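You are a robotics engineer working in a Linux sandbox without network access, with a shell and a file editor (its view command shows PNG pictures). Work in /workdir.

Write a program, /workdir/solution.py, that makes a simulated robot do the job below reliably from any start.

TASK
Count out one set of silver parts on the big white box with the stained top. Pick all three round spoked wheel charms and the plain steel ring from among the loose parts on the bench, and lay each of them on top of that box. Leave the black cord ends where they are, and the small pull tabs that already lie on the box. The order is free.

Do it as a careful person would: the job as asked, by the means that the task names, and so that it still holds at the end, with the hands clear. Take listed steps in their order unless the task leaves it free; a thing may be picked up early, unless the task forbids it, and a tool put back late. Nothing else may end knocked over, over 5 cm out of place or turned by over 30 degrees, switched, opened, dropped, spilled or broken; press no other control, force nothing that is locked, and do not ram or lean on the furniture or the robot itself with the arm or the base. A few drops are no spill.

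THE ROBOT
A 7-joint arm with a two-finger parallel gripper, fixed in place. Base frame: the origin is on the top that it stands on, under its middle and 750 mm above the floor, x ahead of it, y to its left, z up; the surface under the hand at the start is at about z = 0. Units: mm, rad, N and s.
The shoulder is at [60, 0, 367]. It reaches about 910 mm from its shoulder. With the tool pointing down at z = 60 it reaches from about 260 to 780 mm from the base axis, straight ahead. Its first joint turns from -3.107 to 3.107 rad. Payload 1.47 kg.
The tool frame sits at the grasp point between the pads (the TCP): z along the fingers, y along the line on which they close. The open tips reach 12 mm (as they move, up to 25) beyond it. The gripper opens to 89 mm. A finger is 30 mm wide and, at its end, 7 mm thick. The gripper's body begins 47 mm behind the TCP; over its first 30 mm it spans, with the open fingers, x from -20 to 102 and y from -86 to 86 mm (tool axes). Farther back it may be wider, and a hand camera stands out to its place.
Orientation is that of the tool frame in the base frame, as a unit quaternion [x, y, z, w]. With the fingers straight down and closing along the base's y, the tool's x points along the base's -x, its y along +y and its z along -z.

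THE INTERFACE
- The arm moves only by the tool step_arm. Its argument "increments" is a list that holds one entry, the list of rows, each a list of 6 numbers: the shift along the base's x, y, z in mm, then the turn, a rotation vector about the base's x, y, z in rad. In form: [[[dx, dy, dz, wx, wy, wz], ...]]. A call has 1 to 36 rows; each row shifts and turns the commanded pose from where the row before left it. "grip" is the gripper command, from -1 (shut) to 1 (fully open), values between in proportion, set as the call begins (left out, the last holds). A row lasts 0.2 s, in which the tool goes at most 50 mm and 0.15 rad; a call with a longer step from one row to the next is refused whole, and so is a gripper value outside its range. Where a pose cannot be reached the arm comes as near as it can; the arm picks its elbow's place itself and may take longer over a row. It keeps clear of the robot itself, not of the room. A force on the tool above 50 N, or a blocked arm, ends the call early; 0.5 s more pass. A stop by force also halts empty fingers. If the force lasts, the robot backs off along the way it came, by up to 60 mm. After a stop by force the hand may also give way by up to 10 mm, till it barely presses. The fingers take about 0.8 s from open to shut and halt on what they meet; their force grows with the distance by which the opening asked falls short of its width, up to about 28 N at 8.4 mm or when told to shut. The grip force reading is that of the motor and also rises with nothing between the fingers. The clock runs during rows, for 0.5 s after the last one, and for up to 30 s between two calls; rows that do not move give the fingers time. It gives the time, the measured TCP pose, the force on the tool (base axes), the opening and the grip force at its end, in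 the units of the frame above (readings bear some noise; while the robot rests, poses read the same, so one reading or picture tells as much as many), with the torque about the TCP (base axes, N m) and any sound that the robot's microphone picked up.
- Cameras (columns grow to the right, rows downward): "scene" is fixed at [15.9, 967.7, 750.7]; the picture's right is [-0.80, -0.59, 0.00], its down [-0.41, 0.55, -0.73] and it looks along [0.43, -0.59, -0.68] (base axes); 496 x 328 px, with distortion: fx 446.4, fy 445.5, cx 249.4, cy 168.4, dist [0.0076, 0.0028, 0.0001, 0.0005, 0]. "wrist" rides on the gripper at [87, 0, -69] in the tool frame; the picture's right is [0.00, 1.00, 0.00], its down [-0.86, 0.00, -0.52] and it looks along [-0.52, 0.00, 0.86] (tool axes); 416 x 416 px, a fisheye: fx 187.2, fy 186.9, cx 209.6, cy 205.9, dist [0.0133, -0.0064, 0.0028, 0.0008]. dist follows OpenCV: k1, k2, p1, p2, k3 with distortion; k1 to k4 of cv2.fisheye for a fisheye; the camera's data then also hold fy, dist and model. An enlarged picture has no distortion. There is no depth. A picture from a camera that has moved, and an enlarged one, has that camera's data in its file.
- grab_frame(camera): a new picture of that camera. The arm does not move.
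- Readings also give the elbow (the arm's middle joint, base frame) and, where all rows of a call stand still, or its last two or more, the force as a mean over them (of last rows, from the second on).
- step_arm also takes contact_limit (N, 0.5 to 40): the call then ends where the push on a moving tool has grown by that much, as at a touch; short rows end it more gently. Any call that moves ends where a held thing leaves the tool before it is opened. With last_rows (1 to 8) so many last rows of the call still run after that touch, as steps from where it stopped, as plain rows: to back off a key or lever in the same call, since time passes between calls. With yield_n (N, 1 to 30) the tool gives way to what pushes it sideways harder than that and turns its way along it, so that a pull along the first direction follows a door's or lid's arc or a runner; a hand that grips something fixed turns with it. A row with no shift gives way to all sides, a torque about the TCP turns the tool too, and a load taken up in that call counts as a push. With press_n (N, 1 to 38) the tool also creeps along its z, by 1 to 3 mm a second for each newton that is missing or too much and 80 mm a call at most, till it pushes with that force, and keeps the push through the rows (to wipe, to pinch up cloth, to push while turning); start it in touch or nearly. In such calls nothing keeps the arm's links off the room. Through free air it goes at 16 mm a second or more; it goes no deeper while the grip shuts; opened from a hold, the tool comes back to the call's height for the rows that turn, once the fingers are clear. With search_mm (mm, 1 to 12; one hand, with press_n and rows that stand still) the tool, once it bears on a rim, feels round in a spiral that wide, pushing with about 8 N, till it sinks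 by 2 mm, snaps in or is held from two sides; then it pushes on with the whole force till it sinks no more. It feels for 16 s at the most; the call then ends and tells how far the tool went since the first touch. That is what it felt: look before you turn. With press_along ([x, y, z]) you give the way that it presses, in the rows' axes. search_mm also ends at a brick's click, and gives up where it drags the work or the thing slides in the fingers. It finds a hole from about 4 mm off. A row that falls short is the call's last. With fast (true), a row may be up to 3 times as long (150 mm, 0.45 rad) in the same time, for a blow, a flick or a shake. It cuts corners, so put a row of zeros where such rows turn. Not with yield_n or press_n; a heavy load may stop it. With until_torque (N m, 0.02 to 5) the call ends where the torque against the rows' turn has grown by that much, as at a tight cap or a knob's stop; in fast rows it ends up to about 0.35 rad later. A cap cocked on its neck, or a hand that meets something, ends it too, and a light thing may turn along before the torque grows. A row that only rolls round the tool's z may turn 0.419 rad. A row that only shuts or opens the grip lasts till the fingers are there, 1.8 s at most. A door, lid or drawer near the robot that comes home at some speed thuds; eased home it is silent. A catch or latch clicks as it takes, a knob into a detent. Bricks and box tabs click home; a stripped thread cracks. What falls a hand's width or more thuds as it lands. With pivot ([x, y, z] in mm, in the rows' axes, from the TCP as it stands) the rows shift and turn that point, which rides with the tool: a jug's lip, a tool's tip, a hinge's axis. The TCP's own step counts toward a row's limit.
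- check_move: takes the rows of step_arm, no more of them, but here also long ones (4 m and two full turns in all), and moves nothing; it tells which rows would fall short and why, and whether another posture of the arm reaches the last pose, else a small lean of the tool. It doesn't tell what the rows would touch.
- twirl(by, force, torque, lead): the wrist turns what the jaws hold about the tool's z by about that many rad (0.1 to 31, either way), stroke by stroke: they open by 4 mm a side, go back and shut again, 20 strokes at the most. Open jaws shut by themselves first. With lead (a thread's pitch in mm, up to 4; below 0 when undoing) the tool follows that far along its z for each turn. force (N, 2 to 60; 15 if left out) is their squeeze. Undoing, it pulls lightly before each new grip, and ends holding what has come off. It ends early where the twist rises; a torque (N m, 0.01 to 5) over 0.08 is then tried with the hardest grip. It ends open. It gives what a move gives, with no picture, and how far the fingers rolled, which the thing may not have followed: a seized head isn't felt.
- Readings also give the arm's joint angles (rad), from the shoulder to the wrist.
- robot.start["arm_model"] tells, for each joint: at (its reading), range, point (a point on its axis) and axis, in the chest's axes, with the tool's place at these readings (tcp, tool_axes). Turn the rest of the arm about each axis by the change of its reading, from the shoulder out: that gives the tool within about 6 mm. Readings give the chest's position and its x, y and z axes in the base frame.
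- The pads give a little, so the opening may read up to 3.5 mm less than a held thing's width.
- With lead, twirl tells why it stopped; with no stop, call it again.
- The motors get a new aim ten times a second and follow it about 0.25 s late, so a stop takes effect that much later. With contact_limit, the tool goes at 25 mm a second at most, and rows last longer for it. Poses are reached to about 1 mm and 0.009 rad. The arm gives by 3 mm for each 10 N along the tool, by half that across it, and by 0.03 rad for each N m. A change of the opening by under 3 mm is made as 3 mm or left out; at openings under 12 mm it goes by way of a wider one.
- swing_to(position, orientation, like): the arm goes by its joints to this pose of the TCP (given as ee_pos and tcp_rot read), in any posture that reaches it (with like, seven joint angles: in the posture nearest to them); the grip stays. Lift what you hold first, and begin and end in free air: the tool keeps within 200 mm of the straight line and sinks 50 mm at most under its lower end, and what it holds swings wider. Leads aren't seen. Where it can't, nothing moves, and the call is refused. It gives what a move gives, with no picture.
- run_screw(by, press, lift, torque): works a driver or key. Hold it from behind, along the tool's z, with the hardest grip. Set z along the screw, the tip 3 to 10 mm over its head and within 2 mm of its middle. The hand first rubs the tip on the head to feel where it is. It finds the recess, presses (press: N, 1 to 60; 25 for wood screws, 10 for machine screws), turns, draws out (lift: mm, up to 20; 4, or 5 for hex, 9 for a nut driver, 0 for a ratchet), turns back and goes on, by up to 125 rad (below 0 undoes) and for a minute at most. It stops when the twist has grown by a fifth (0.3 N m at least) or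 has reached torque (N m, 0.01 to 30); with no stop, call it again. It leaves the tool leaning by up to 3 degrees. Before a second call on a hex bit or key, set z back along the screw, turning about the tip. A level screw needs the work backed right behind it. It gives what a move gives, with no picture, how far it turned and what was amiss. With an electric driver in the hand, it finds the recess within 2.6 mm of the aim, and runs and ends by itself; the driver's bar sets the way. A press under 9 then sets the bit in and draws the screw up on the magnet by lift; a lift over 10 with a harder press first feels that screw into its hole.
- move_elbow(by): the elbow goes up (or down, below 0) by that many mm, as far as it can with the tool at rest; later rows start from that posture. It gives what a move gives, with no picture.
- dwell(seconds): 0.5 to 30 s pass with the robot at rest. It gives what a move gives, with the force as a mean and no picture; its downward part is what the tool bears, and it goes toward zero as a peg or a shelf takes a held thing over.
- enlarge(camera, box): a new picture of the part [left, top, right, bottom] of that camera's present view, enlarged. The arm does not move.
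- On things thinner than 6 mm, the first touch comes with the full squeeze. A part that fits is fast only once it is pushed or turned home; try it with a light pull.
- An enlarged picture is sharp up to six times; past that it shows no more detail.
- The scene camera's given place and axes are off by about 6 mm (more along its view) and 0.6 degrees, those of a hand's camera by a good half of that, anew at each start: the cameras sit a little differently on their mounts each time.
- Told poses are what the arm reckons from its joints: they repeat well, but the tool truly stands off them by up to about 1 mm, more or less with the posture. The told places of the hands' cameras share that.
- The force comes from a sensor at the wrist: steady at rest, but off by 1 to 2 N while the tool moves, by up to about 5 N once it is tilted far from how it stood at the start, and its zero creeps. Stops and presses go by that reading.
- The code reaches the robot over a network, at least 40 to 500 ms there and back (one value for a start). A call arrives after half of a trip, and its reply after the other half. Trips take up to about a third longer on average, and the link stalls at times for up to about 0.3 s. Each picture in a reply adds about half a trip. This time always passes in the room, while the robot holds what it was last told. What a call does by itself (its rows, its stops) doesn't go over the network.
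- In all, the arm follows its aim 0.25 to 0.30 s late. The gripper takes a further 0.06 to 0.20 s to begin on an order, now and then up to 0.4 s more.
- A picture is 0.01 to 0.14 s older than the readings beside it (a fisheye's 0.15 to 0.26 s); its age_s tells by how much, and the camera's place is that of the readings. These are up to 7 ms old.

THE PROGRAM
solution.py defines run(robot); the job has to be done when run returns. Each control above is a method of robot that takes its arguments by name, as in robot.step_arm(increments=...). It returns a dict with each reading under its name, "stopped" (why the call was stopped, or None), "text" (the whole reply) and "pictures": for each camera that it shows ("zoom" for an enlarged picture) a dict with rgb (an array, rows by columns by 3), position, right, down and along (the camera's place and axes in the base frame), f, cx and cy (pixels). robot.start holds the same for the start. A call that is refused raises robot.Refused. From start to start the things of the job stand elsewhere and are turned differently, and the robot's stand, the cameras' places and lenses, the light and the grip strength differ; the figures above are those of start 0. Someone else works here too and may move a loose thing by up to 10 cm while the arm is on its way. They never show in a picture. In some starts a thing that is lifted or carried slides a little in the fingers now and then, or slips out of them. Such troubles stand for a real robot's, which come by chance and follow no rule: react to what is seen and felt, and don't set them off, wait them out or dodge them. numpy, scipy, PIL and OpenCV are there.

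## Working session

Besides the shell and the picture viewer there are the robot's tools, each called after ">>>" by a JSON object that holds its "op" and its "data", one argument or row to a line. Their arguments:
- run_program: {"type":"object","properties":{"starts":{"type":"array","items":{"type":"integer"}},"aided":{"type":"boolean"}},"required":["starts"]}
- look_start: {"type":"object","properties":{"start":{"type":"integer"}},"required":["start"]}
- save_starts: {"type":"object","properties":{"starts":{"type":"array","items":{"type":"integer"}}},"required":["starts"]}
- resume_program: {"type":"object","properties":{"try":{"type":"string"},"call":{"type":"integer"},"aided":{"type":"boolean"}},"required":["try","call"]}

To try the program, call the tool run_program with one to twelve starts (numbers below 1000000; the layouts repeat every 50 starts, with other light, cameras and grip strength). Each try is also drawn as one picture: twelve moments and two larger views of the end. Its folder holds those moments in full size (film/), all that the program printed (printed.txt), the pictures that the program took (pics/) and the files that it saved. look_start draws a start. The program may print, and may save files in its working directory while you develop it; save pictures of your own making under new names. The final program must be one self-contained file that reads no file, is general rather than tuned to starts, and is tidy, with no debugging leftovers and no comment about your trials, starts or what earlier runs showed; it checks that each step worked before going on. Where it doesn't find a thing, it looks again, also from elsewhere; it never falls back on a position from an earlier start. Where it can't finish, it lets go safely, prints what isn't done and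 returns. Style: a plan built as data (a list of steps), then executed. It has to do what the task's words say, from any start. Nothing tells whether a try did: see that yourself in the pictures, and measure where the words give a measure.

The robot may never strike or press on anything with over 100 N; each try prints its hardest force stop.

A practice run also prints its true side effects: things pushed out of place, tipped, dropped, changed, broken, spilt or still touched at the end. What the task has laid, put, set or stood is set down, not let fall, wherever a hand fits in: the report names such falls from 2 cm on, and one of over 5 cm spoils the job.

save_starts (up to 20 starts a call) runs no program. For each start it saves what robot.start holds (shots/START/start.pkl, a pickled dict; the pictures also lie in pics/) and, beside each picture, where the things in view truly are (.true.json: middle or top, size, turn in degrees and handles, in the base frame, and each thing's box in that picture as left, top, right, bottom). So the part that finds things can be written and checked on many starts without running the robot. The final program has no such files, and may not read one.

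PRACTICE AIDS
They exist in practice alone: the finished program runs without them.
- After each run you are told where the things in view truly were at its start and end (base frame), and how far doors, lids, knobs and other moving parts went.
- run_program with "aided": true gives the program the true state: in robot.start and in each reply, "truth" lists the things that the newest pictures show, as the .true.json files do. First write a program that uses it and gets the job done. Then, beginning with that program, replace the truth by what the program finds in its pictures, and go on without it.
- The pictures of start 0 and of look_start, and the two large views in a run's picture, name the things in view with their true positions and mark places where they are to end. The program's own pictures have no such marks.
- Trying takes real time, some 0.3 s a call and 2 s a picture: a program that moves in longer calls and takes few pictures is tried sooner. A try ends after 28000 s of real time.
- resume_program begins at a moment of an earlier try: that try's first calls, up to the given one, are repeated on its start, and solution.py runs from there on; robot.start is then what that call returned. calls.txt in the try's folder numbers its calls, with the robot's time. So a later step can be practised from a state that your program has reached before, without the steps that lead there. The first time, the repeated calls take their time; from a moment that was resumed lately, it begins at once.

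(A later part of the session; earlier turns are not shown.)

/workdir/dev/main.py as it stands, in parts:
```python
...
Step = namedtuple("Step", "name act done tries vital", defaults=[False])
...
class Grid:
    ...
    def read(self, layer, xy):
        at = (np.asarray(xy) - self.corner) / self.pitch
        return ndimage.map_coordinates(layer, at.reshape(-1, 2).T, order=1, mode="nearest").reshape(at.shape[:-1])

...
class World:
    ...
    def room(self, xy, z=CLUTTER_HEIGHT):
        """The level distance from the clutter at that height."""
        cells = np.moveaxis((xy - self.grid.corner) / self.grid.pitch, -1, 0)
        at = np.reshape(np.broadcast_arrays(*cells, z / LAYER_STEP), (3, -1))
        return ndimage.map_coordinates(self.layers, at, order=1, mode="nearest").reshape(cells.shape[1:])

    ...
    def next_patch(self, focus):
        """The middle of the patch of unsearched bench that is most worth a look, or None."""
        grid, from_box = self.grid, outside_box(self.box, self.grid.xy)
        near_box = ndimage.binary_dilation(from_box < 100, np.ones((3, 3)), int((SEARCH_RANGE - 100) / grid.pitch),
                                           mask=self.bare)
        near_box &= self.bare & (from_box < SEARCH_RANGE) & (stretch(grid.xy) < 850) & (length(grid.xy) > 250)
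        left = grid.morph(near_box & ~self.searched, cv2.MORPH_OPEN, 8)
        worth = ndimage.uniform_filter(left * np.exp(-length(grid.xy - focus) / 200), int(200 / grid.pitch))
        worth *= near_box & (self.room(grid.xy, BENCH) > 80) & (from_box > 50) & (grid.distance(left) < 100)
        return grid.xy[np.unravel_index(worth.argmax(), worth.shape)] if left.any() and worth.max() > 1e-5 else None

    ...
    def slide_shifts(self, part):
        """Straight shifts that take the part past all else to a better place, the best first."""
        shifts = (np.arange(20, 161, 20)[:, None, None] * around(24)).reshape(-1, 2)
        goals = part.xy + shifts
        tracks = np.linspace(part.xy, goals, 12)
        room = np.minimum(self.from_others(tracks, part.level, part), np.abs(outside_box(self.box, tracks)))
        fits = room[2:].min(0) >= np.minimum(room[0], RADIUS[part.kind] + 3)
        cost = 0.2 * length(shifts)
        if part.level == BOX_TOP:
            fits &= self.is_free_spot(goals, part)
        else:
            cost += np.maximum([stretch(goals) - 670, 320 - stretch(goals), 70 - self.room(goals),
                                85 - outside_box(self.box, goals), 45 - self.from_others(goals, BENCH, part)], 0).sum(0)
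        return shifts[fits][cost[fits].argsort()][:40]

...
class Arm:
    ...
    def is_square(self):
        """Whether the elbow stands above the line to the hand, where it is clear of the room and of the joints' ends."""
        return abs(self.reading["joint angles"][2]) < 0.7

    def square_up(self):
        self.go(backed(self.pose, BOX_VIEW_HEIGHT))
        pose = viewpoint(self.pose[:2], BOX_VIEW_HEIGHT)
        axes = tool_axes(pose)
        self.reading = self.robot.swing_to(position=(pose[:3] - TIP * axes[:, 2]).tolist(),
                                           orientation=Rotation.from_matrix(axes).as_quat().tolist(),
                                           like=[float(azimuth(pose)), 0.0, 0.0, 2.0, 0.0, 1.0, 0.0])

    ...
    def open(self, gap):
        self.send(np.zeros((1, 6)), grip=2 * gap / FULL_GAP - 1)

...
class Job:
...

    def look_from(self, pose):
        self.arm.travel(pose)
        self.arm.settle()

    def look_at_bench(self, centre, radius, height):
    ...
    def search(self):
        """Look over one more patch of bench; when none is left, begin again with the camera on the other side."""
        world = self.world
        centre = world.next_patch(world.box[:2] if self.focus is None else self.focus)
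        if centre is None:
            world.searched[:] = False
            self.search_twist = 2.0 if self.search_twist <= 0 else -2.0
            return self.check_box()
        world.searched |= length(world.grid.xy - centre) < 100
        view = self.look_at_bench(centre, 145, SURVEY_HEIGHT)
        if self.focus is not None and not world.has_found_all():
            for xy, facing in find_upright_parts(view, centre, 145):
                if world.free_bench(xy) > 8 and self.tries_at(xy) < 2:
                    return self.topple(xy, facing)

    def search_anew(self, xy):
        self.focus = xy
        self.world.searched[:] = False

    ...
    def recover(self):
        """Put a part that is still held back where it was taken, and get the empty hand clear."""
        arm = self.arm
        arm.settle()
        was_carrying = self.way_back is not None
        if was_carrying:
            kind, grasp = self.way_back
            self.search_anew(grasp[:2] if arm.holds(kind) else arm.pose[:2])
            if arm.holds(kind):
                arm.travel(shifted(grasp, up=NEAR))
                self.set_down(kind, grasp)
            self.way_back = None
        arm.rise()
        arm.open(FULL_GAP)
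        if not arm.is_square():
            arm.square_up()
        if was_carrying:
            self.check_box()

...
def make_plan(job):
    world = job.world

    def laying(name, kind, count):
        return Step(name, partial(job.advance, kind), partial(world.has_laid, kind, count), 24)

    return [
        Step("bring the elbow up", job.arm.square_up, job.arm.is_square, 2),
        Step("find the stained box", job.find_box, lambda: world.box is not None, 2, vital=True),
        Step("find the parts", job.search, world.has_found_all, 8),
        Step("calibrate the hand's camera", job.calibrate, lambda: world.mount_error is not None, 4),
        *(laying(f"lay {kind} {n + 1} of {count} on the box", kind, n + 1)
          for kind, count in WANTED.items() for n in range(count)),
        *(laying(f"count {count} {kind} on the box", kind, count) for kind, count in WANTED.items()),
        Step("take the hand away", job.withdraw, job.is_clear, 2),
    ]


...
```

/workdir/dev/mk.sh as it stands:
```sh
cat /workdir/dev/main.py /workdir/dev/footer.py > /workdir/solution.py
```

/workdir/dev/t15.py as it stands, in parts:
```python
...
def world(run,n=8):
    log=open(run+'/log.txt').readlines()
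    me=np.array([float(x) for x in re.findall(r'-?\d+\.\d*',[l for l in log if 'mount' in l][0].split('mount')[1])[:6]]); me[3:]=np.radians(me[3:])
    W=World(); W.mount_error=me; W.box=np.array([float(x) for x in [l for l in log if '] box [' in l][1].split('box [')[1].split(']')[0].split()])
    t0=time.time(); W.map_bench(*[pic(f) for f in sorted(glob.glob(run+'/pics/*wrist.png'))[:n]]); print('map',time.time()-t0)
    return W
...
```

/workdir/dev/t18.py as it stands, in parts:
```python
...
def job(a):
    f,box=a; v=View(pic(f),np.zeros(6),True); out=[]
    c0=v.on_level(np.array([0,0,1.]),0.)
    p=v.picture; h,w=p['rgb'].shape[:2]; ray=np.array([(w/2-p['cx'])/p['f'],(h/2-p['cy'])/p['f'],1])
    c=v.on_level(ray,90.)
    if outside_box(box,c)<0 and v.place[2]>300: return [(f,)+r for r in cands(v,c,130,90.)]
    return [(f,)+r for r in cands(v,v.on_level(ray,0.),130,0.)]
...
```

```bash
cd /workdir; grep -h "mount\|FAILED\|POSTURE\|TOPPLE" runs/022_*/log.txt runs/020_start{3,9,11,14,18}/log.txt | cut -c1-250; grep -v "send\|route\|near" runs/022_start16/log.txt | cut -c1-220 | head -60
```

```text
[0 t=0.0] POSTURE [1.337, -0.862, -1.11, 2.264, -0.761, 1.415, -2.574] [58.0, -213.2, 574.9] [443.8, -31.5, 330.6]
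[30 t=46.7] POSTURE [0.337, 0.309, 0.569, 2.086, -0.229, 0.803, 2.464] [175.2, 69.9, 632.9] [378.7, 386.7, 203.2]
[33 t=52.9] POSTURE [0.365, 0.672, 0.801, 1.688, -0.548, 1.025, 1.145] [243.0, 109.9, 574.0] [369.3, 494.8, 205.0]
[36 t=57.5] POSTURE [-0.239, 0.089, 0.944, 2.368, -0.115, 0.717, 0.881] [125.0, 28.0, 656.0] [387.5, 277.6, 203.9]
[42 t=68.2] POSTURE [-0.689, 0.368, 1.41, 2.339, -0.515, 0.801, -0.417] [180.8, -32.0, 637.1] [390.0, 278.4, 204.1]
[47 t=74.8] mount [-0.32  1.73  0.76] [-0.05  0.02 -0.06] 0.32 6
[48 t=80.6] POSTURE [-0.182, 0.349, 0.852, 1.824, -0.492, 0.853, 0.641] [198.1, 15.0, 629.8] [571.0, 311.2, 322.8]
[59 t=98.4] POSTURE [-0.021, -0.325, 1.136, 2.613, -0.073, 0.749, -1.302] [-11.0, 49.0, 652.0] [268.4, 275.8, 202.0]
[60 t=106.1] POSTURE [-1.449, -0.562, 2.463, 2.634, 0.0, 0.131, -1.356] [68.8, 193.0, 593.0] [314.3, 237.0, 37.1]
[64 t=112.6] POSTURE [0.014, -0.318, 1.148, 2.599, -0.072, 0.777, -1.25] [-12.0, 47.0, 651.9] [252.9, 284.4, 202.3]
[66 t=118.2] POSTURE [-0.216, -0.389, 1.037, 2.637, 0.483, 0.77, -0.363] [-15.3, 62.8, 647.9] [303.3, 244.5, 203.8]
[83 t=154.0] POSTURE [0.075, 0.84, 0.618, 1.564, -0.567, 0.923, 0.326] [304.0, 48.8, 531.0] [581.6, 324.5, 129.8]
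[89 t=163.2] POSTURE [-0.442, 0.349, 0.897, 1.855, -0.255, 0.785, -0.152] [196.0, -19.1, 631.0] [610.8, 228.3, 322.5]
[95 t=172.9] POSTURE [0.44, 0.838, 0.728, 1.377, -0.576, 1.136, 0.304] [266.1, 136.1, 533.9] [440.3, 515.5, 204.2]
[101 t=187.7] POSTURE [0.541, 1.065, 0.541, 1.389, -0.632, 0.864, 0.709] [284.0, 167.0, 469.8] [438.7, 513.2, 47.9]
[114 t=208.3] POSTURE [-0.208, 0.251, 0.73, 1.916, -0.253, 0.742, 0.171] [175.0, 12.1, 640.9] [583.2, 267.0, 322.5]
[120 t=216.4] POSTURE [0.082, 0.386, 0.846, 2.075, -0.389, 0.84, 0.278] [198.8, 50.9, 624.9] [378.7, 386.0, 203.6]
[126 t=230.7] POSTURE [0.286, 0.735, 0.576, 2.059, -0.761, 0.565, 0.314] [271.9, 92.0, 555.2] [376.4, 385.5, 49.4]
[145 t=260.1] POSTURE [0.281, 0.504, 0.754, 1.897, -0.428, 0.911, 0.284] [218.1, 83.2, 604.8] [372.6, 441.9, 203.5]
[164 t=296.5] POSTURE [-0.286, 0.29, 0.714, 1.868, -0.138, 0.763, -0.23] [185.8, -1.0, 636.9] [609.8, 228.1, 322.7]
[0 t=0.0] POSTURE [-0.843, 0.394, 1.197, 2.147, -0.471, 0.902, -2.51] [183.0, -65.1, 629.8] [516.0, 136.0, 224.9]
[1 t=1.4] POSTURE [-1.119, 0.215, 1.487, 2.016, -0.239, 1.117, -2.67] [136.0, -36.9, 652.1] [516.4, 135.8, 323.7]
[30 t=54.8] POSTURE [0.703, 0.209, 0.689, 1.963, -0.157, 1.016, 0.117] [115.0, 90.1, 645.0] [171.1, 496.0, 284.7]
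[51 t=98.6] POSTURE [0.51, 0.642, 0.536, 1.602, -0.377, 0.997, -0.574] [232.0, 127.1, 575.0] [419.9, 486.0, 204.2]
[57 t=110.1] POSTURE [0.168, 0.52, 0.761, 1.876, -0.447, 0.923, -1.997] [229.8, 66.0, 602.0] [424.9, 406.3, 204.4]
[59 t=111.7] mount [ 0.8  -1.46  3.29] [0.18 0.13 0.07] 0.24 6
[154 t=316.2] POSTURE [0.543, 0.23, 0.539, 2.157, -0.361, 1.203, -0.33] [140.9, 79.9, 642.0] [290.7, 312.4, 201.7]
[159 t=332.2] POSTURE [0.557, 0.258, 0.552, 2.122, -0.36, 1.21, -0.309] [145.9, 86.1, 639.1] [286.1, 327.3, 202.0]
[175 t=372.6] POSTURE [0.499, -0.11, 0.571, 2.532, -0.253, 0.803, -1.054] [56.1, 30.0, 663.0] [269.2, 295.1, 203.6]
[191 t=413.3] POSTURE [0.478, -0.075, 0.62, 2.496, -0.271, 0.817, -1.011] [64.0, 36.1, 661.9] [265.1, 307.9, 203.4]
[0 t=0.0] POSTURE [1.302, -0.52, -0.922, 2.304, -0.435, 1.203, -2.524] [69.1, -124.9, 636.9] [431.7, 92.0, 333.2]
[49 t=77.1] POSTURE [0.183, 0.237, 0.569, 2.169, -0.183, 0.782, -2.162] [164.9, 48.0, 641.0] [414.1, 322.4, 203.8]
[51 t=78.2] mount [-0.38  2.84  1.47] [-0.18  0.15 -0.01] 0.31 6
[71 t=117.6] GO FAILED to [582.95 584.54 109.88   0.84   0.26] at [314.7  530.87  17.19   0.84   0.22] az 1.123464488644053 wrist 641.033119591491 J [1.213, 0.768, -0.08, 1.934, -0.049, 0.23, 0.365] elbow [148.0, 224.2, 541.9] clock: 117.6
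[98 t=162.2] GO FAILED to [581.76 585.9  109.88   0.84   0.26] at [486.13 674.79  21.06   0.84   0.48] az 1.0075380432605443 wrist 641.2538220852671 J [1.079, 1.318, -0.105, 0.958, -0.017, 0.405, 0.25] elbow [204.8, 258.9, 389.8] clock: 162.2
[207 t=354.6] GO FAILED to [593.58 620.33 112.1    0.86   0.42] at [445.72 579.2   16.49   0.85   0.26] az 0.9832864178512859 wrist 639.8627246826388 J [0.935, 1.023, 0.063, 1.431, -0.19, 0.438, 0.269] elbow [221.9, 225.1, 474.9] clock: 354.6
[45 t=76.6] mount [4.08 0.13 6.67] [-0.03  0.17  0.37] 0.2 6
[143 t=282.3] POSTURE [1.183, -0.099, -0.56, 2.527, -0.08, 0.698, 0.063] [91.0, 3.0, 663.1] [370.8, 225.2, 204.5]
[40 t=75.8] mount [ 2.81 -0.94  9.75] [ 0.    0.33 -0.21] 0.23 6
[44 t=84.7] mount [ 4.5   0.19 -5.13] [0.02 0.21 0.16] 0.18 6
[55 t=96.6] mount [ 0.26 -2.14  0.77] [0.16 0.08 0.21] 0.27 6
[28 t=49.9] mount [ 1.92 -3.34  0.64] [0.24 0.36 0.19] 0.44 6
[48 t=87.1] mount [-0.32  2.45 -0.92] [-0.16  0.14 -0.11] 0.22 6
[0 t=0.0] POSTURE [-0.843, 0.394, 1.197, 2.147, -0.471, 0.902, -2.51] [183.0, -65.1, 629.8] [516.0, 136.0, 224.9]
[1 t=1.4] POSTURE [-1.119, 0.215, 1.487, 2.016, -0.239, 1.117, -2.67] [136.0, -36.9, 652.1] [516.4, 135.8, 323.7]
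[8 t=12.3] box [718.29 340.91   0.73] [-4.71  0.91]  tabs 370
[13 t=21.2] bench [556. 516.] 145 co(427,459) st(437,564)s0.73e[ 3.8 -0.9]
[17 t=28.2] bench [364. 592.] 145 wh(401,517)s0.73e[2.7 1.8] st(438,562)s0.78e[2.6 0.6] co(427,459)
[21 t=35.1] bench [500. 424.] 145 wh(400,520)s0.83e[ 4.5 -1. ] wh(424,405)s0.72e[4.9 0.4] co(427,460) st(438,562)s0.78e[2.6 0.6]
[25 t=42.3] bench [476. 692.] 145 st(438,563)s0.71e[3.2 0.1] wh(400,520)s0.83e[ 4.5 -1. ] wh(424,405)s0.72e[4.9 0.4] co(427,460)
[29 t=48.7] bench [372. 448.] 145 wh(401,520)s0.83e[ 2.9 -0.5] wh(426,404)s0.76e[3.2 0.5] co(257,445) co(428,460) st(438,563)s0.86e[ 2.7 -0.4]
[30 t=54.8] POSTURE [0.703, 0.209, 0.689, 1.963, -0.157, 1.016, 0.117] [115.0, 90.1, 645.0] [171.1, 496.0, 284.7]
[33 t=56.2] bench [172. 496.] 145 co(259,444) wh(401,520)s0.83e[ 2.9 -0.5] wh(426,404)s0.76e[3.2 0.5] co(428,460) st(438,563)s0.86e[ 2.7 -0.4]
[37 t=64.1] bench [388. 344.] 145 wh(426,406)s0.83e[ 3.4 -0.9] co(428,461) co(259,444) wh(401,520)s0.83e[ 2.9 -0.5] st(438,563)s0.86e[ 2.7 -0.4]
[41 t=72.2] bench [632. 492.] 145 wh(426,406)s0.83e[ 3.4 -0.9] co(428,461) co(259,444) wh(401,520)s0.83e[ 2.9 -0.5] st(438,563)s0.86e[ 2.7 -0.4]
[41 t=72.2] PRINT Not done: find the parts
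[51 t=98.6] POSTURE [0.51, 0.642, 0.536, 1.602, -0.377, 0.997, -0.574] [232.0, 127.1, 575.0] [419.9, 486.0, 204.2]
[57 t=110.1] POSTURE [0.168, 0.52, 0.761, 1.876, -0.447, 0.923, -1.997] [229.8, 66.0, 602.0] [424.9, 406.3, 204.4]
[59 t=111.7] mount [ 0.8  -1.46  3.29] [0.18 0.13 0.07] 0.24 6
[64 t=119.9] box [720.96 339.87   0.73] [-2.04 -0.13]  tabs 619
[69 t=130.6] bench [438.33 563.41] 105 wh(403,519)s0.79e[ 1.3 -0.3] co(432,462) st(440,563)s0.78e[ 1.1 -0.4] wh(426,406)s0.83e[ 3.4 -0.9] co(259,444)
[69 t=130.6] lay [608.39 353.24  90.     0.57   0.  ]
[69 t=130.6] grasp steel ring [439.9  563.42   0.     0.57   0.  ]
[89 t=172.7] box [721.23 340.21   0.73] [-1.77  0.21] st(608,352)s0.77e[2.1 0.2] tabs 310
[94 t=183.4] bench [425.58 405.93] 105 wh(427,405)s0.78e[ 1.8 -0.3] co(430,459) wh(403,519)s0.79e[ 1.3 -0.3] co(259,444)
[94 t=183.4] lay [637.98 372.9   90.     0.57   0.  ]
[94 t=183.4] grasp wheel charm [427.19 405.29   0.     1.1    0.  ]
[114 t=225.8] box [721.7  340.31   0.73] [-1.3   0.31] wh(635,373)s0.83e[ 1.6 -0.3] st(608,352)s0.79e[2.2 0. ] tabs 360
[119 t=237.2] bench [402.67 519.29] 105 wh(403,519)s0.81e[ 0.8 -0.2] co(430,460) co(259,444)
[119 t=237.2] lay [675.62 339.18  90.     0.5    0.  ]
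[119 t=237.2] grasp wheel charm [403.16 519.22   0.     0.5    0.  ]
[139 t=279.7] box [720.86 340.16   0.73] [-2.14  0.16] wh(672,340)s0.86e[ 2.2 -0.5] wh(635,374)s0.84e[ 1.8 -0.5] st(607,352)s0.79e[ 2.5 -0.5] tabs 521
[144 t=290.4] bench [560. 472.] 145 co(430,459) co(259,444)
[148 t=298.9] bench [376. 348.] 145 wh(295,237)s0.58e[ 2.2 -0.8] co(430,459) co(259,444)
[152 t=306.4] bench [294.81 236.8 ] 105 wh(295,237)s0.74e[ 2.  -0.9] co(430,459) co(259,444)
[152 t=306.4] lay [588.93 322.29  90.     0.55   0.  ]
[152 t=306.4] grasp wheel charm None
[152 t=306.4] SLIDE (array([295.76, 223.31,  10.34,   1.63,  -0.44]), array([-5.18, 19.32]))
[154 t=316.2] POSTURE [0.543, 0.23, 0.539, 2.157, -0.361, 1.203, -0.33] [140.9, 79.9, 642.0] [290.7, 312.4, 201.7]
[159 t=332.2] POSTURE [0.557, 0.258, 0.552, 2.122, -0.36, 1.21, -0.309] [145.9, 86.1, 639.1] [286.1, 327.3, 202.0]
[164 t=338.5] bench [292.41 246.54] 120 wh(292,249)s0.75e[ 1.7 -0.4] co(430,459) co(259,444)
[168 t=345.7] bench [292.28 249.43] 105 wh(292,250)s0.76e[ 1.8 -0.7] co(430,459) co(259,444)
[168 t=345.7] lay [588.93 322.29  90.     0.55   0.  ]
[168 t=345.7] grasp wheel charm None
[168 t=345.7] SLIDE (array([301.92, 238.93,   7.88,   2.3 ,  -0.26]), array([ 0., 20.]))
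[175 t=372.6] POSTURE [0.499, -0.11, 0.571, 2.532, -0.253, 0.803, -1.054] [56.1, 30.0, 663.0] [269.2, 295.1, 203.6]
[180 t=379.7] bench [292.22 259.69] 120 wh(293,262)s0.75e[ 1.6 -0.5] co(430,459) co(259,444)
[184 t=386.7] bench [293.42 262.5 ] 105 wh(293,262)s0.80e[ 1.8 -0.4] co(430,459) co(259,444)
[184 t=386.7] lay [588.93 322.29  90.     0.55   0.  ]
[184 t=386.7] grasp wheel charm None
[184 t=386.7] SLIDE (array([302.94, 251.68,   7.88,   2.3 ,  -0.26]), array([-5.18, 19.32]))
[191 t=413.3] POSTURE [0.478, -0.075, 0.62, 2.496, -0.271, 0.817, -1.011] [64.0, 36.1, 661.9] [265.1, 307.9, 203.4]
[196 t=420.4] bench [290.65 272.1 ] 120 wh(291,276)s0.76e[ 2.2 -0.1] co(430,459) co(259,444)
[200 t=427.6] bench [290.78 276.11] 105 wh(291,276)s0.76e[ 2.4 -0.4] co(430,459) co(259,444)
[200 t=427.6] lay [588.93 322.29  90.     0.55   0.  ]
[200 t=427.6] grasp wheel charm [290.59 276.45   0.     1.59   0.  ]
[220 t=471.1] box [721.13 340.51   0.73] [-1.87  0.51] wh(586,321)s0.87e[ 1.7 -0.2] wh(636,373)s0.83e[ 1.4 -0.3] wh(672,339)s0.82e[ 1.8 -0.3] st(608,352)s0.80e[ 1.9 -0.1] tabs 296
[222 t=480.9] PRINT steel ring: 1 of 1 on the box
[222 t=480.9] PRINT wheel charm: 3 of 3 on the box
```

```bash
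cd /workdir; python - <<'E'
s=open('dev/main.py').read()
def rep(a,b,n=1):
    global s
    assert s.count(a)==n,(a,s.count(a))
    s=s.replace(a,b)
rep('''    def look_from(self, pose):
''','''    def look_from(self, pose):
        if not self.arm.is_square():
            self.arm.square_up()
''')
rep('''        if not arm.is_square():
            arm.square_up()
        if was_carrying:''','''        if was_carrying:''')
rep('''        Step("bring the elbow up", job.arm.square_up, job.arm.is_square, 2),
''','')
rep('''world.has_found_all, 8)''','''world.has_found_all, 14)''')
rep('''- focus) / 200)''','''- focus) / 250)''')
rep('''70 - self.room(goals)''','''95 - self.room(goals)''')
rep('''        centre = world.next_patch(world.box[:2] if self.focus is None else self.focus)
        if centre is None:
            world.searched[:] = False
''','''        focus = world.box[:2] if self.focus is None else self.focus
        centre = world.next_patch(focus)
        if centre is None:
            self.search_anew(focus)
''')
open('dev/main.py','w').write(s)
E
sh dev/mk.sh; cat >> solution.py <<'E'
_i=Job.__init__
def _init(s,r):
    _i(s,r); s.focus=np.array([554.,449.])
Job.__init__=_init
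E
sed -n 228,236p runs/020_start16/calls.txt
```

```text
228 527.7 s enlarge
229 528.6 s enlarge
230 529.3 s enlarge
231 535.8 s step_arm
232 537.4 s dwell
233 537.9 s grab_frame
234 540.5 s enlarge
235 544.5 s step_arm
236 546.0 s dwell
```

>>> {"op": "resume_program", "data": {
  "try": "020_start16",
  "call": 233,
  "aided": true
}}

```text
start 16: the program ran to its end; ended at 1264 s after 317 calls; force stops 0; side effects: stray cord end was pushed out of place; wheel charm was dropped, not set down; wheel charm was let fall 10 cm into its place; picture: runs/023_start16/film.png
truly, at the start (base frame, mm): wheel charm middle [297.0, 236.0, 2.0], turned -78.0 degrees; white counting box top top [723.0, 340.0, 90.0], turned -138.0 degrees; wheel charm middle [429.0, 405.0, 2.0], turned 48.0 degrees; wheel charm middle [404.0, 519.0, 2.0], turned 94.0 degrees; steel ring middle [441.0, 563.0, 2.0], turned 119.0 degrees; open parts carton middle [526.0, 134.0, 72.0], turned -135.0 degrees; zip pull tab middle [489.0, 147.0, 16.0], turned -13.0 degrees; teardrop zip puller middle [514.0, 159.0, 14.0], turned -57.0 degrees; zip pull tab middle [504.0, 104.0, 15.0], turned -12.0 degrees; zip pull tab middle [525.0, 110.0, 14.0], turned 176.0 degrees; zip pull tab middle [488.0, 134.0, 14.0], turned -81.0 degrees; zip pull tab middle [502.0, 93.0, 15.0], turned -24.0 degrees; zip pull tab middle [468.0, 145.0, 15.0], turned -78.0 degrees; zip pull tab middle [568.0, 133.0, 16.0], turned -24.0 degrees; long zip puller middle [461.0, 173.0, 18.0], turned -20.0 degrees; cord end middle [519.0, 135.0, 9.0], turned -111.0 degrees
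truly, at the end (base frame, mm): wheel charm middle [500.0, 360.0, 2.0], turned -38.0 degrees; white counting box top top [723.0, 340.0, 90.0], turned -138.0 degrees; wheel charm middle [618.0, 356.0, 92.0], turned -5.0 degrees; wheel charm middle [654.0, 384.0, 92.0], turned 94.0 degrees; steel ring middle [587.0, 337.0, 92.0], turned -2.0 degrees; cord end middle [262.0, 445.0, 5.0], turned -95.0 degrees; cord end middle [415.0, 469.0, 5.0], turned 114.0 degrees; zip pull tab middle [449.0, 203.0, 16.0], turned -70.0 degrees
[79] lay wheel charm 3 of 3 on the box: stopped in row 15: the held thing left the tool; the commanded pose is now the measured one
[167] lay wheel charm 3 of 3 on the box: stopped in row 16: the force on the tool changed by as much as was asked; the commanded pose now lies on the row's line, as far along as the tool got
[173] lay wheel charm 3 of 3 on the box: stopped in row 16: the force on the tool changed by as much as was asked; the commanded pose now lies on the row's line, as far along as the tool got
[194] lay wheel charm 3 of 3 on the box: the fingers did not touch down at the expected height
[201] lay wheel charm 3 of 3 on the box: the fingers did not touch down at the expected height
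[212] Not done: lay wheel charm 3 of 3 on the box
[267] count 3 wheel charm on the box: stopped in row 11: the force on the tool changed by as much as was asked; the commanded pose now lies on the row's line, as far along as the tool got
[273] count 3 wheel charm on the box: stopped in row 11: the force on the tool changed by as much as was asked; the commanded pose now lies on the row's line, as far along as the tool got
[316] Not done: count 3 wheel charm on the box
[317] steel ring: 1 of 1 on the box
[317] wheel charm: 2 of 3 on the box - the job is not done
calls 317 clock 1264.0 slides 7
```

```bash
cd /workdir; grep -v "near\|POSTURE" runs/023_start16/log.txt | cut -c1-260 | head -120
```

```text
[6 t=545.8] box [666.53 335.06   2.32] [-56.47  -4.94] wh(614,358)s0.84e[ 3.5 -2. ] wh(650,387)s0.82e[ 3.9 -2.5] st(583,339)s0.76e[ 3.9 -1.9] tabs 660
[11 t=555.4] bench [496. 516.] 145 co(410,468)
[15 t=562.3] bench [316. 636.] 145 co(410,468)
[19 t=569.5] bench [636. 588.] 145 co(410,468)
[23 t=576.6] bench [444. 704.] 145 co(410,468)
[27 t=584.0] bench [152. 620.] 145 co(410,468)
[31 t=591.5] bench [300. 520.] 145 co(258,444) co(412,467)
[31 t=591.5] TOPPLE (array([377.93, 449.66]), array([-0.12, -0.99])) (array([381.45, 479.45,  13.  ,  -1.14,   0.  ]), array([377.69, 447.67,  13.  ,  -1.14,   0.  ]))
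[34 t=610.7] send 34 {'contact_limit': 4} -> [380.86 479.07  13.8   -1.14   0.  ] gap 0.0 F [0.2, -0.1, 0.1] 
[35 t=613.1] send 7 {'contact_limit': 4} -> [377.99 448.11  13.2   -1.13  -0.  ] gap 0.0 F [0.2, 0.2, 0.4] 
[41 t=623.9] bench [377.93 449.66] 120 wh(376,433)s0.78e[3.7 0.6] co(412,468) co(258,444)
[59 t=663.6] mount [ 1.38 -1.74  2.84] [0.12 0.   0.01] 0.21 6
[64 t=671.7] box [664.74 340.12   2.31] [-58.26   0.12] wh(617,357)s0.87e[ 1.5 -0.5] wh(652,385)s0.82e[ 2.4 -0.7] st(585,337)s0.74e[ 1.7 -0.4] tabs 755
[69 t=682.3] bench [376.34 433.37] 105 wh(378,434)s0.78e[ 1.6 -0.4] co(413,469) co(258,444)
[69 t=682.3] lay [531.4  366.94  90.     0.66   0.  ]
[69 t=682.3] grasp wheel charm [378.38 434.45   0.     1.19   0.  ]
[69 t=682.3] route [[378.4, 434.4, 16.0, 1.2, 0.0], [354.9, 500.7, 16.0, 1.2, 0.0], [513.6, 536.0, 16.0, 0.7, 0.0], [513.6, 536.0, 106.0, 0.7, 0.0], [531.4, 366.9, 106.0, 0.7, 0.0]]
[72 t=697.3] send 31 {'contact_limit': 4} -> [378.43 434.46  25.     1.19  -0.  ] gap 47.3 F [0.5, -0.2, 0.8] 
[75 t=701.2] send 3 {'contact_limit': 4} -> [378.63 434.86  12.     1.19  -0.  ] gap 47.3 F [0.5, -0.6, 0.8] 
[76 t=703.8] send 7 {'contact_limit': 3} -> [378.75 434.73  -1.1    1.18   0.  ] gap 47.3 F [0.4, 0.0, 1.1] stopped in row 7: the force on the tool changed by as much a
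[78 t=708.2] send 5 {'press_n': 4, 'grip': -1} -> [380.17 434.44   0.2    1.18   0.  ] gap 32.3 F [1.9, -0.8, 4.7] 
[79 t=712.6] HEARD ['heard: thud']
[79 t=712.6] send 15 {} -> [529.94 366.23 104.2    0.67  -0.  ] gap 0.0 F [0.4, -0.2, 0.8] stopped in row 15: the held thing left the tool; the command
[79 t=712.6] GO FAILED to [531.4  366.94 106.     0.66   0.  ] at [529.94 366.23 104.2    0.67  -0.  ] az 0.6619992031509414 wrist 521.465160000738 J [0.595, 0.675, 0.077, 1.684, -0.065, 0.787, 0.035] elbow [243.0, 129.2, 563.0] clock: 712.6
[79 t=712.6] PRINT lay wheel charm 3 of 3 on the box: stopped in row 15: the held thing left the tool; the commanded pose is now the measured one
[87 t=722.2] box [676.43 340.88   2.33] [-46.57   0.88] wh(652,385)s0.81e[ 2.4 -1.2] wh(616,357)s0.81e[ 1.6 -1.1] st(585,338)s0.78e[ 1.6 -0.9] tabs 511
[92 t=733.2] bench [432. 428.] 145 co(413,469) co(258,444)
[96 t=740.9] bench [544. 588.] 145 co(413,469) co(258,444)
[100 t=749.3] bench [312. 624.] 145 co(413,469) co(258,444)
[104 t=757.5] bench [200. 484.] 145 co(260,446) co(413,469)
[108 t=765.8] bench [356. 364.] 145 co(261,446) co(413,469)
[112 t=774.3] bench [376. 724.] 145 co(261,446) co(413,469)
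[116 t=782.6] bench [316. 300.] 145 co(261,446) co(413,469)
[120 t=790.9] bench [108. 384.] 145 co(261,446) co(413,469)
[124 t=799.3] bench [148. 664.] 145 co(261,446) co(413,469)
[128 t=808.4] bench [676. 580.] 145 co(261,446) co(413,469)
[132 t=817.5] bench [272. 244.] 145 co(261,446) co(413,469)
[136 t=825.3] bench [248. 168.] 145 co(261,446) co(413,469)
[140 t=833.8] bench [ 32. 464.] 145 co(261,446) co(413,469)
[140 t=833.8] TOPPLE (array([-67.11, 440.5 ]), array([ 0.69, -0.72])) (array([-46.43, 418.77,  13.  ,  -0.77,   0.  ]), array([-68.49, 441.95,  13.  ,  -0.77,   0.  ]))
[143 t=853.5] send 34 {'contact_limit': 4} -> [-46.51 418.51  13.2   -0.77  -0.  ] gap 0.0 F [0.3, -0.1, 0.8] 
[144 t=855.9] send 7 {'contact_limit': 4} -> [-67.81 442.61  12.9   -0.77  -0.  ] gap 0.0 F [0.4, -0.2, 0.8] 
[150 t=867.1] bench [-67.11 440.5 ] 120 co(261,446) co(413,469)
[154 t=875.1] bench [ 36. 280.] 145 co(261,446) co(413,469)
[158 t=884.1] bench [160. 704.] 145 co(261,446) co(413,469)
[163 t=894.5] box [666.31 335.78   2.31] [-56.69  -4.22] wh(616,357)s0.85e[ 1.8 -0.6] wh(651,385)s0.81e[ 2.7 -0.8] wh(519,347)s0.42e[-18.7  13.2] st(585,338)s0.79e[ 2.  -0.6] tabs 662
[164 t=894.5] SLIDE (array([529.4 , 356.62,  97.88,   0.74,   0.26]), array([17.32, 10.  ]))
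[167 t=910.8] send 16 {'contact_limit': 4} -> [528.34 353.2  114.75   0.74   0.27] gap 0.0 F [1.3, -0.5, 1.6] stopped in row 16: the force on the tool changed by as much 
[167 t=910.8] GO FAILED to [528.02 355.35 104.88   0.74   0.26] at [528.34 353.2  114.75   0.74   0.27] az 0.6461582070123773 wrist 444.9520957702406 J [0.609, 0.504, 0.033, 2.049, 0.023, 0.321, -0.129] elbow [213.0, 108.9, 597.9] clock: 910.8
[167 t=910.8] PRINT lay wheel charm 3 of 3 on the box: stopped in row 16: the force on the tool changed by as much as was asked; the commanded pose now lies on the row's line, as far along as the tool got
[170 t=916.0] SLIDE (array([527.97, 357.46,  99.13,   0.86,   0.35]), array([17.32, 10.  ]))
[173 t=924.8] send 16 {'contact_limit': 4} -> [523.98 352.97 117.82   0.86   0.35] gap 0.0 F [0.7, -0.5, 0.8] stopped in row 16: the force on the tool changed by as much 
[173 t=924.8] GO FAILED to [526.3  355.54 106.13   0.86   0.35] at [523.98 352.97 117.82   0.86   0.35] az 0.6503429950798493 wrist 425.6631914916223 J [0.513, 0.478, 0.129, 2.131, 0.11, 0.199, -0.346] elbow [214.1, 95.0, 603.2] clock: 924.8
[173 t=924.8] PRINT lay wheel charm 3 of 3 on the box: stopped in row 16: the force on the tool changed by as much as was asked; the commanded pose now lies on the row's line, as far along as the tool got
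[176 t=929.9] SLIDE (array([529.4 , 356.62,  97.88,   0.74,   0.26]), array([17.32, 10.  ]))
[179 t=938.9] send 16 {'contact_limit': 4} -> [527.94 356.22 104.91   0.74   0.26] gap 0.0 F [0.5, -0.4, 0.8] 
[180 t=941.1] send 5 {'contact_limit': 3} -> [530.14 357.32  95.81   0.74   0.26] gap 0.0 F [0.6, -0.6, 0.8] stopped in row 5: the force on the tool changed by as much a
[181 t=943.6] send 7 {'press_n': 3, 'press_along': [0, 0, -1]} -> [547.64 366.52  89.91   0.74   0.26] gap 0.0 F [0.4, -0.5, 0.8] 
[189 t=953.6] box [662.34 338.84   2.32] [-60.66  -1.16] wh(617,356)s0.87e[ 1.4 -0.5] wh(652,385)s0.82e[ 2.3 -0.7] wh(514,352)s0.46e[-14.4   7.9] st(585,338)s0.75e[ 1.7 -0.6] tabs 736
[190 t=953.6] SLIDE (array([525.  , 361.98,  97.88,   0.75,   0.26]), array([19.32,  5.18]))
[193 t=970.0] send 16 {'contact_limit': 4} -> [523.47 360.03 105.2    0.74   0.26] gap 0.0 F [0.8, -0.4, 0.8] 
[194 t=972.3] send 6 {'contact_limit': 3} -> [526.56 363.58  90.85   0.75   0.27] gap 0.0 F [0.7, -0.6, 0.7] 
[194 t=972.3] PRINT lay wheel charm 3 of 3 on the box: the fingers did not touch down at the expected height
[197 t=977.8] SLIDE (array([521.23, 364.9 ,  97.88,   1.08,   0.26]), array([19.32,  5.18]))
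[200 t=986.9] send 16 {'contact_limit': 4} -> [520.03 363.27 105.2    1.08   0.26] gap 0.0 F [0.9, -0.5, 0.7] 
[201 t=989.0] send 5 {'contact_limit': 3} -> [521.91 365.95  91.1    1.08   0.26] gap 0.0 F [0.9, -0.3, 0.8] 
[201 t=989.0] PRINT lay wheel charm 3 of 3 on the box: the fingers did not touch down at the expected height
[208 t=999.8] bench [396. 388.] 145 co(413,469) co(261,446)
[212 t=1008.1] bench [520. 568.] 145 co(413,469) co(261,446)
[212 t=1008.1] PRINT Not done: lay wheel charm 3 of 3 on the box
[216 t=1017.8] bench [268. 240.] 145 co(413,469) co(261,446)
[220 t=1027.0] bench [288. 596.] 145 co(413,469) co(261,446)
[224 t=1036.0] bench [160. 424.] 145 co(260,445) co(413,469)
[230 t=1050.9] bench [364. 728.] 145 co(260,445) co(413,469)
[234 t=1060.9] bench [264.  84.] 145 co(260,445) co(413,469)
[238 t=1071.5] bench [132. 640.] 145 co(260,445) co(413,469)
[242 t=1080.5] bench [ 40. 328.] 145 co(260,445) co(413,469)
[246 t=1090.7] bench [592. 628.] 145 co(260,445) co(413,469)
[250 t=1100.7] bench [  0. 448.] 145 co(260,445) co(413,469)
[254 t=1109.5] bench [208. 696.] 145 co(260,445) co(413,469)
[258 t=1120.2] bench [248.  36.] 145 co(260,445) co(413,469)
[263 t=1130.2] box [667.61 332.2    2.31] [-55.39  -7.8 ] wh(651,385)s0.82e[ 2.6 -0.8] wh(616,357)s0.82e[ 1.7 -0.6] wh(520,340)s0.47e[-20.3  19.5] st(585,337)s0.78e[ 1.7 -0.2] tabs 465
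[264 t=1130.2] SLIDE (array([530.99, 350.3 ,  97.88,   0.74,   0.26]), array([34.64, 20.  ]))
[267 t=1145.9] send 16 {'contact_limit': 4} -> [524.02 342.46 139.32   0.74   0.26] gap 0.0 F [0.3, 0.2, 1.1] stopped in row 11: the force on the tool changed by as much 
[267 t=1145.9] GO FAILED to [529.61 349.03 104.88   0.74   0.26] at [524.02 342.46 139.32   0.74   0.26] az 0.6358005913234142 wrist 442.50071208423896 J [0.682, 0.428, -0.051, 2.082, 0.14, 0.375, -0.225] elbow [193.1, 105.0, 612.0] clock: 1145.9
[267 t=1145.9] PRINT count 3 wheel charm on the box: stopped in row 11: the force on the tool changed by as much as was asked; the commanded pose now lies on the row's line, as far along as the tool got
[270 t=1151.7] SLIDE (array([530.99, 350.3 ,  97.88,   0.74,   0.26]), array([34.64, 20.  ]))
[273 t=1159.5] send 16 {'contact_limit': 4} -> [523.78 343.73 139.22   0.74   0.26] gap 0.0 F [0.4, 0.5, 1.4] stopped in row 11: the force on the tool changed by as much 
[273 t=1159.5] GO FAILED to [529.61 349.03 104.88   0.74   0.26] at [523.78 343.73 139.22   0.74   0.26] az 0.6378198540408904 wrist 442.50071208423896 J [0.679, 0.428, -0.045, 2.082, 0.127, 0.372, -0.215] elbow [193.1, 105.0, 611.8] clock: 1159.5
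[273 t=1159.5] PRINT count 3 wheel charm on the box: stopped in row 11: the force on the tool changed by as much as was asked; the commanded pose now lies on the row's line, as far along as the tool got
[280 t=1171.1] bench [396. 388.] 145 co(414,468) co(260,445)
[284 t=1179.1] bench [532. 560.] 145 co(414,468) co(260,445)
[288 t=1188.8] bench [276. 204.] 145 co(347,177) co(414,468) co(260,445)
[292 t=1198.2] bench [300. 604.] 145 co(347,177) co(414,468) co(260,445)
[296 t=1207.0] bench [164. 412.] 145 co(261,446) co(347,177) co(414,468)
[300 t=1216.1] bench [408. 716.] 145 co(261,446) co(347,177) co(414,468)
[304 t=1226.4] bench [284.  76.] 145 co(261,446) co(414,468)
[308 t=1236.6] bench [132. 628.] 145 co(261,446) co(414,468)
[312 t=1245.5] bench [ 60. 320.] 145 co(261,446) co(414,468)
[316 t=1255.2] bench [216. 724.] 145 co(261,446) co(414,468)
[316 t=1255.2] PRINT Not done: count 3 wheel charm on the box
[317 t=1264.0] PRINT steel ring: 1 of 1 on the box
[317 t=1264.0] PRINT wheel charm: 2 of 3 on the box - the job is not done
```

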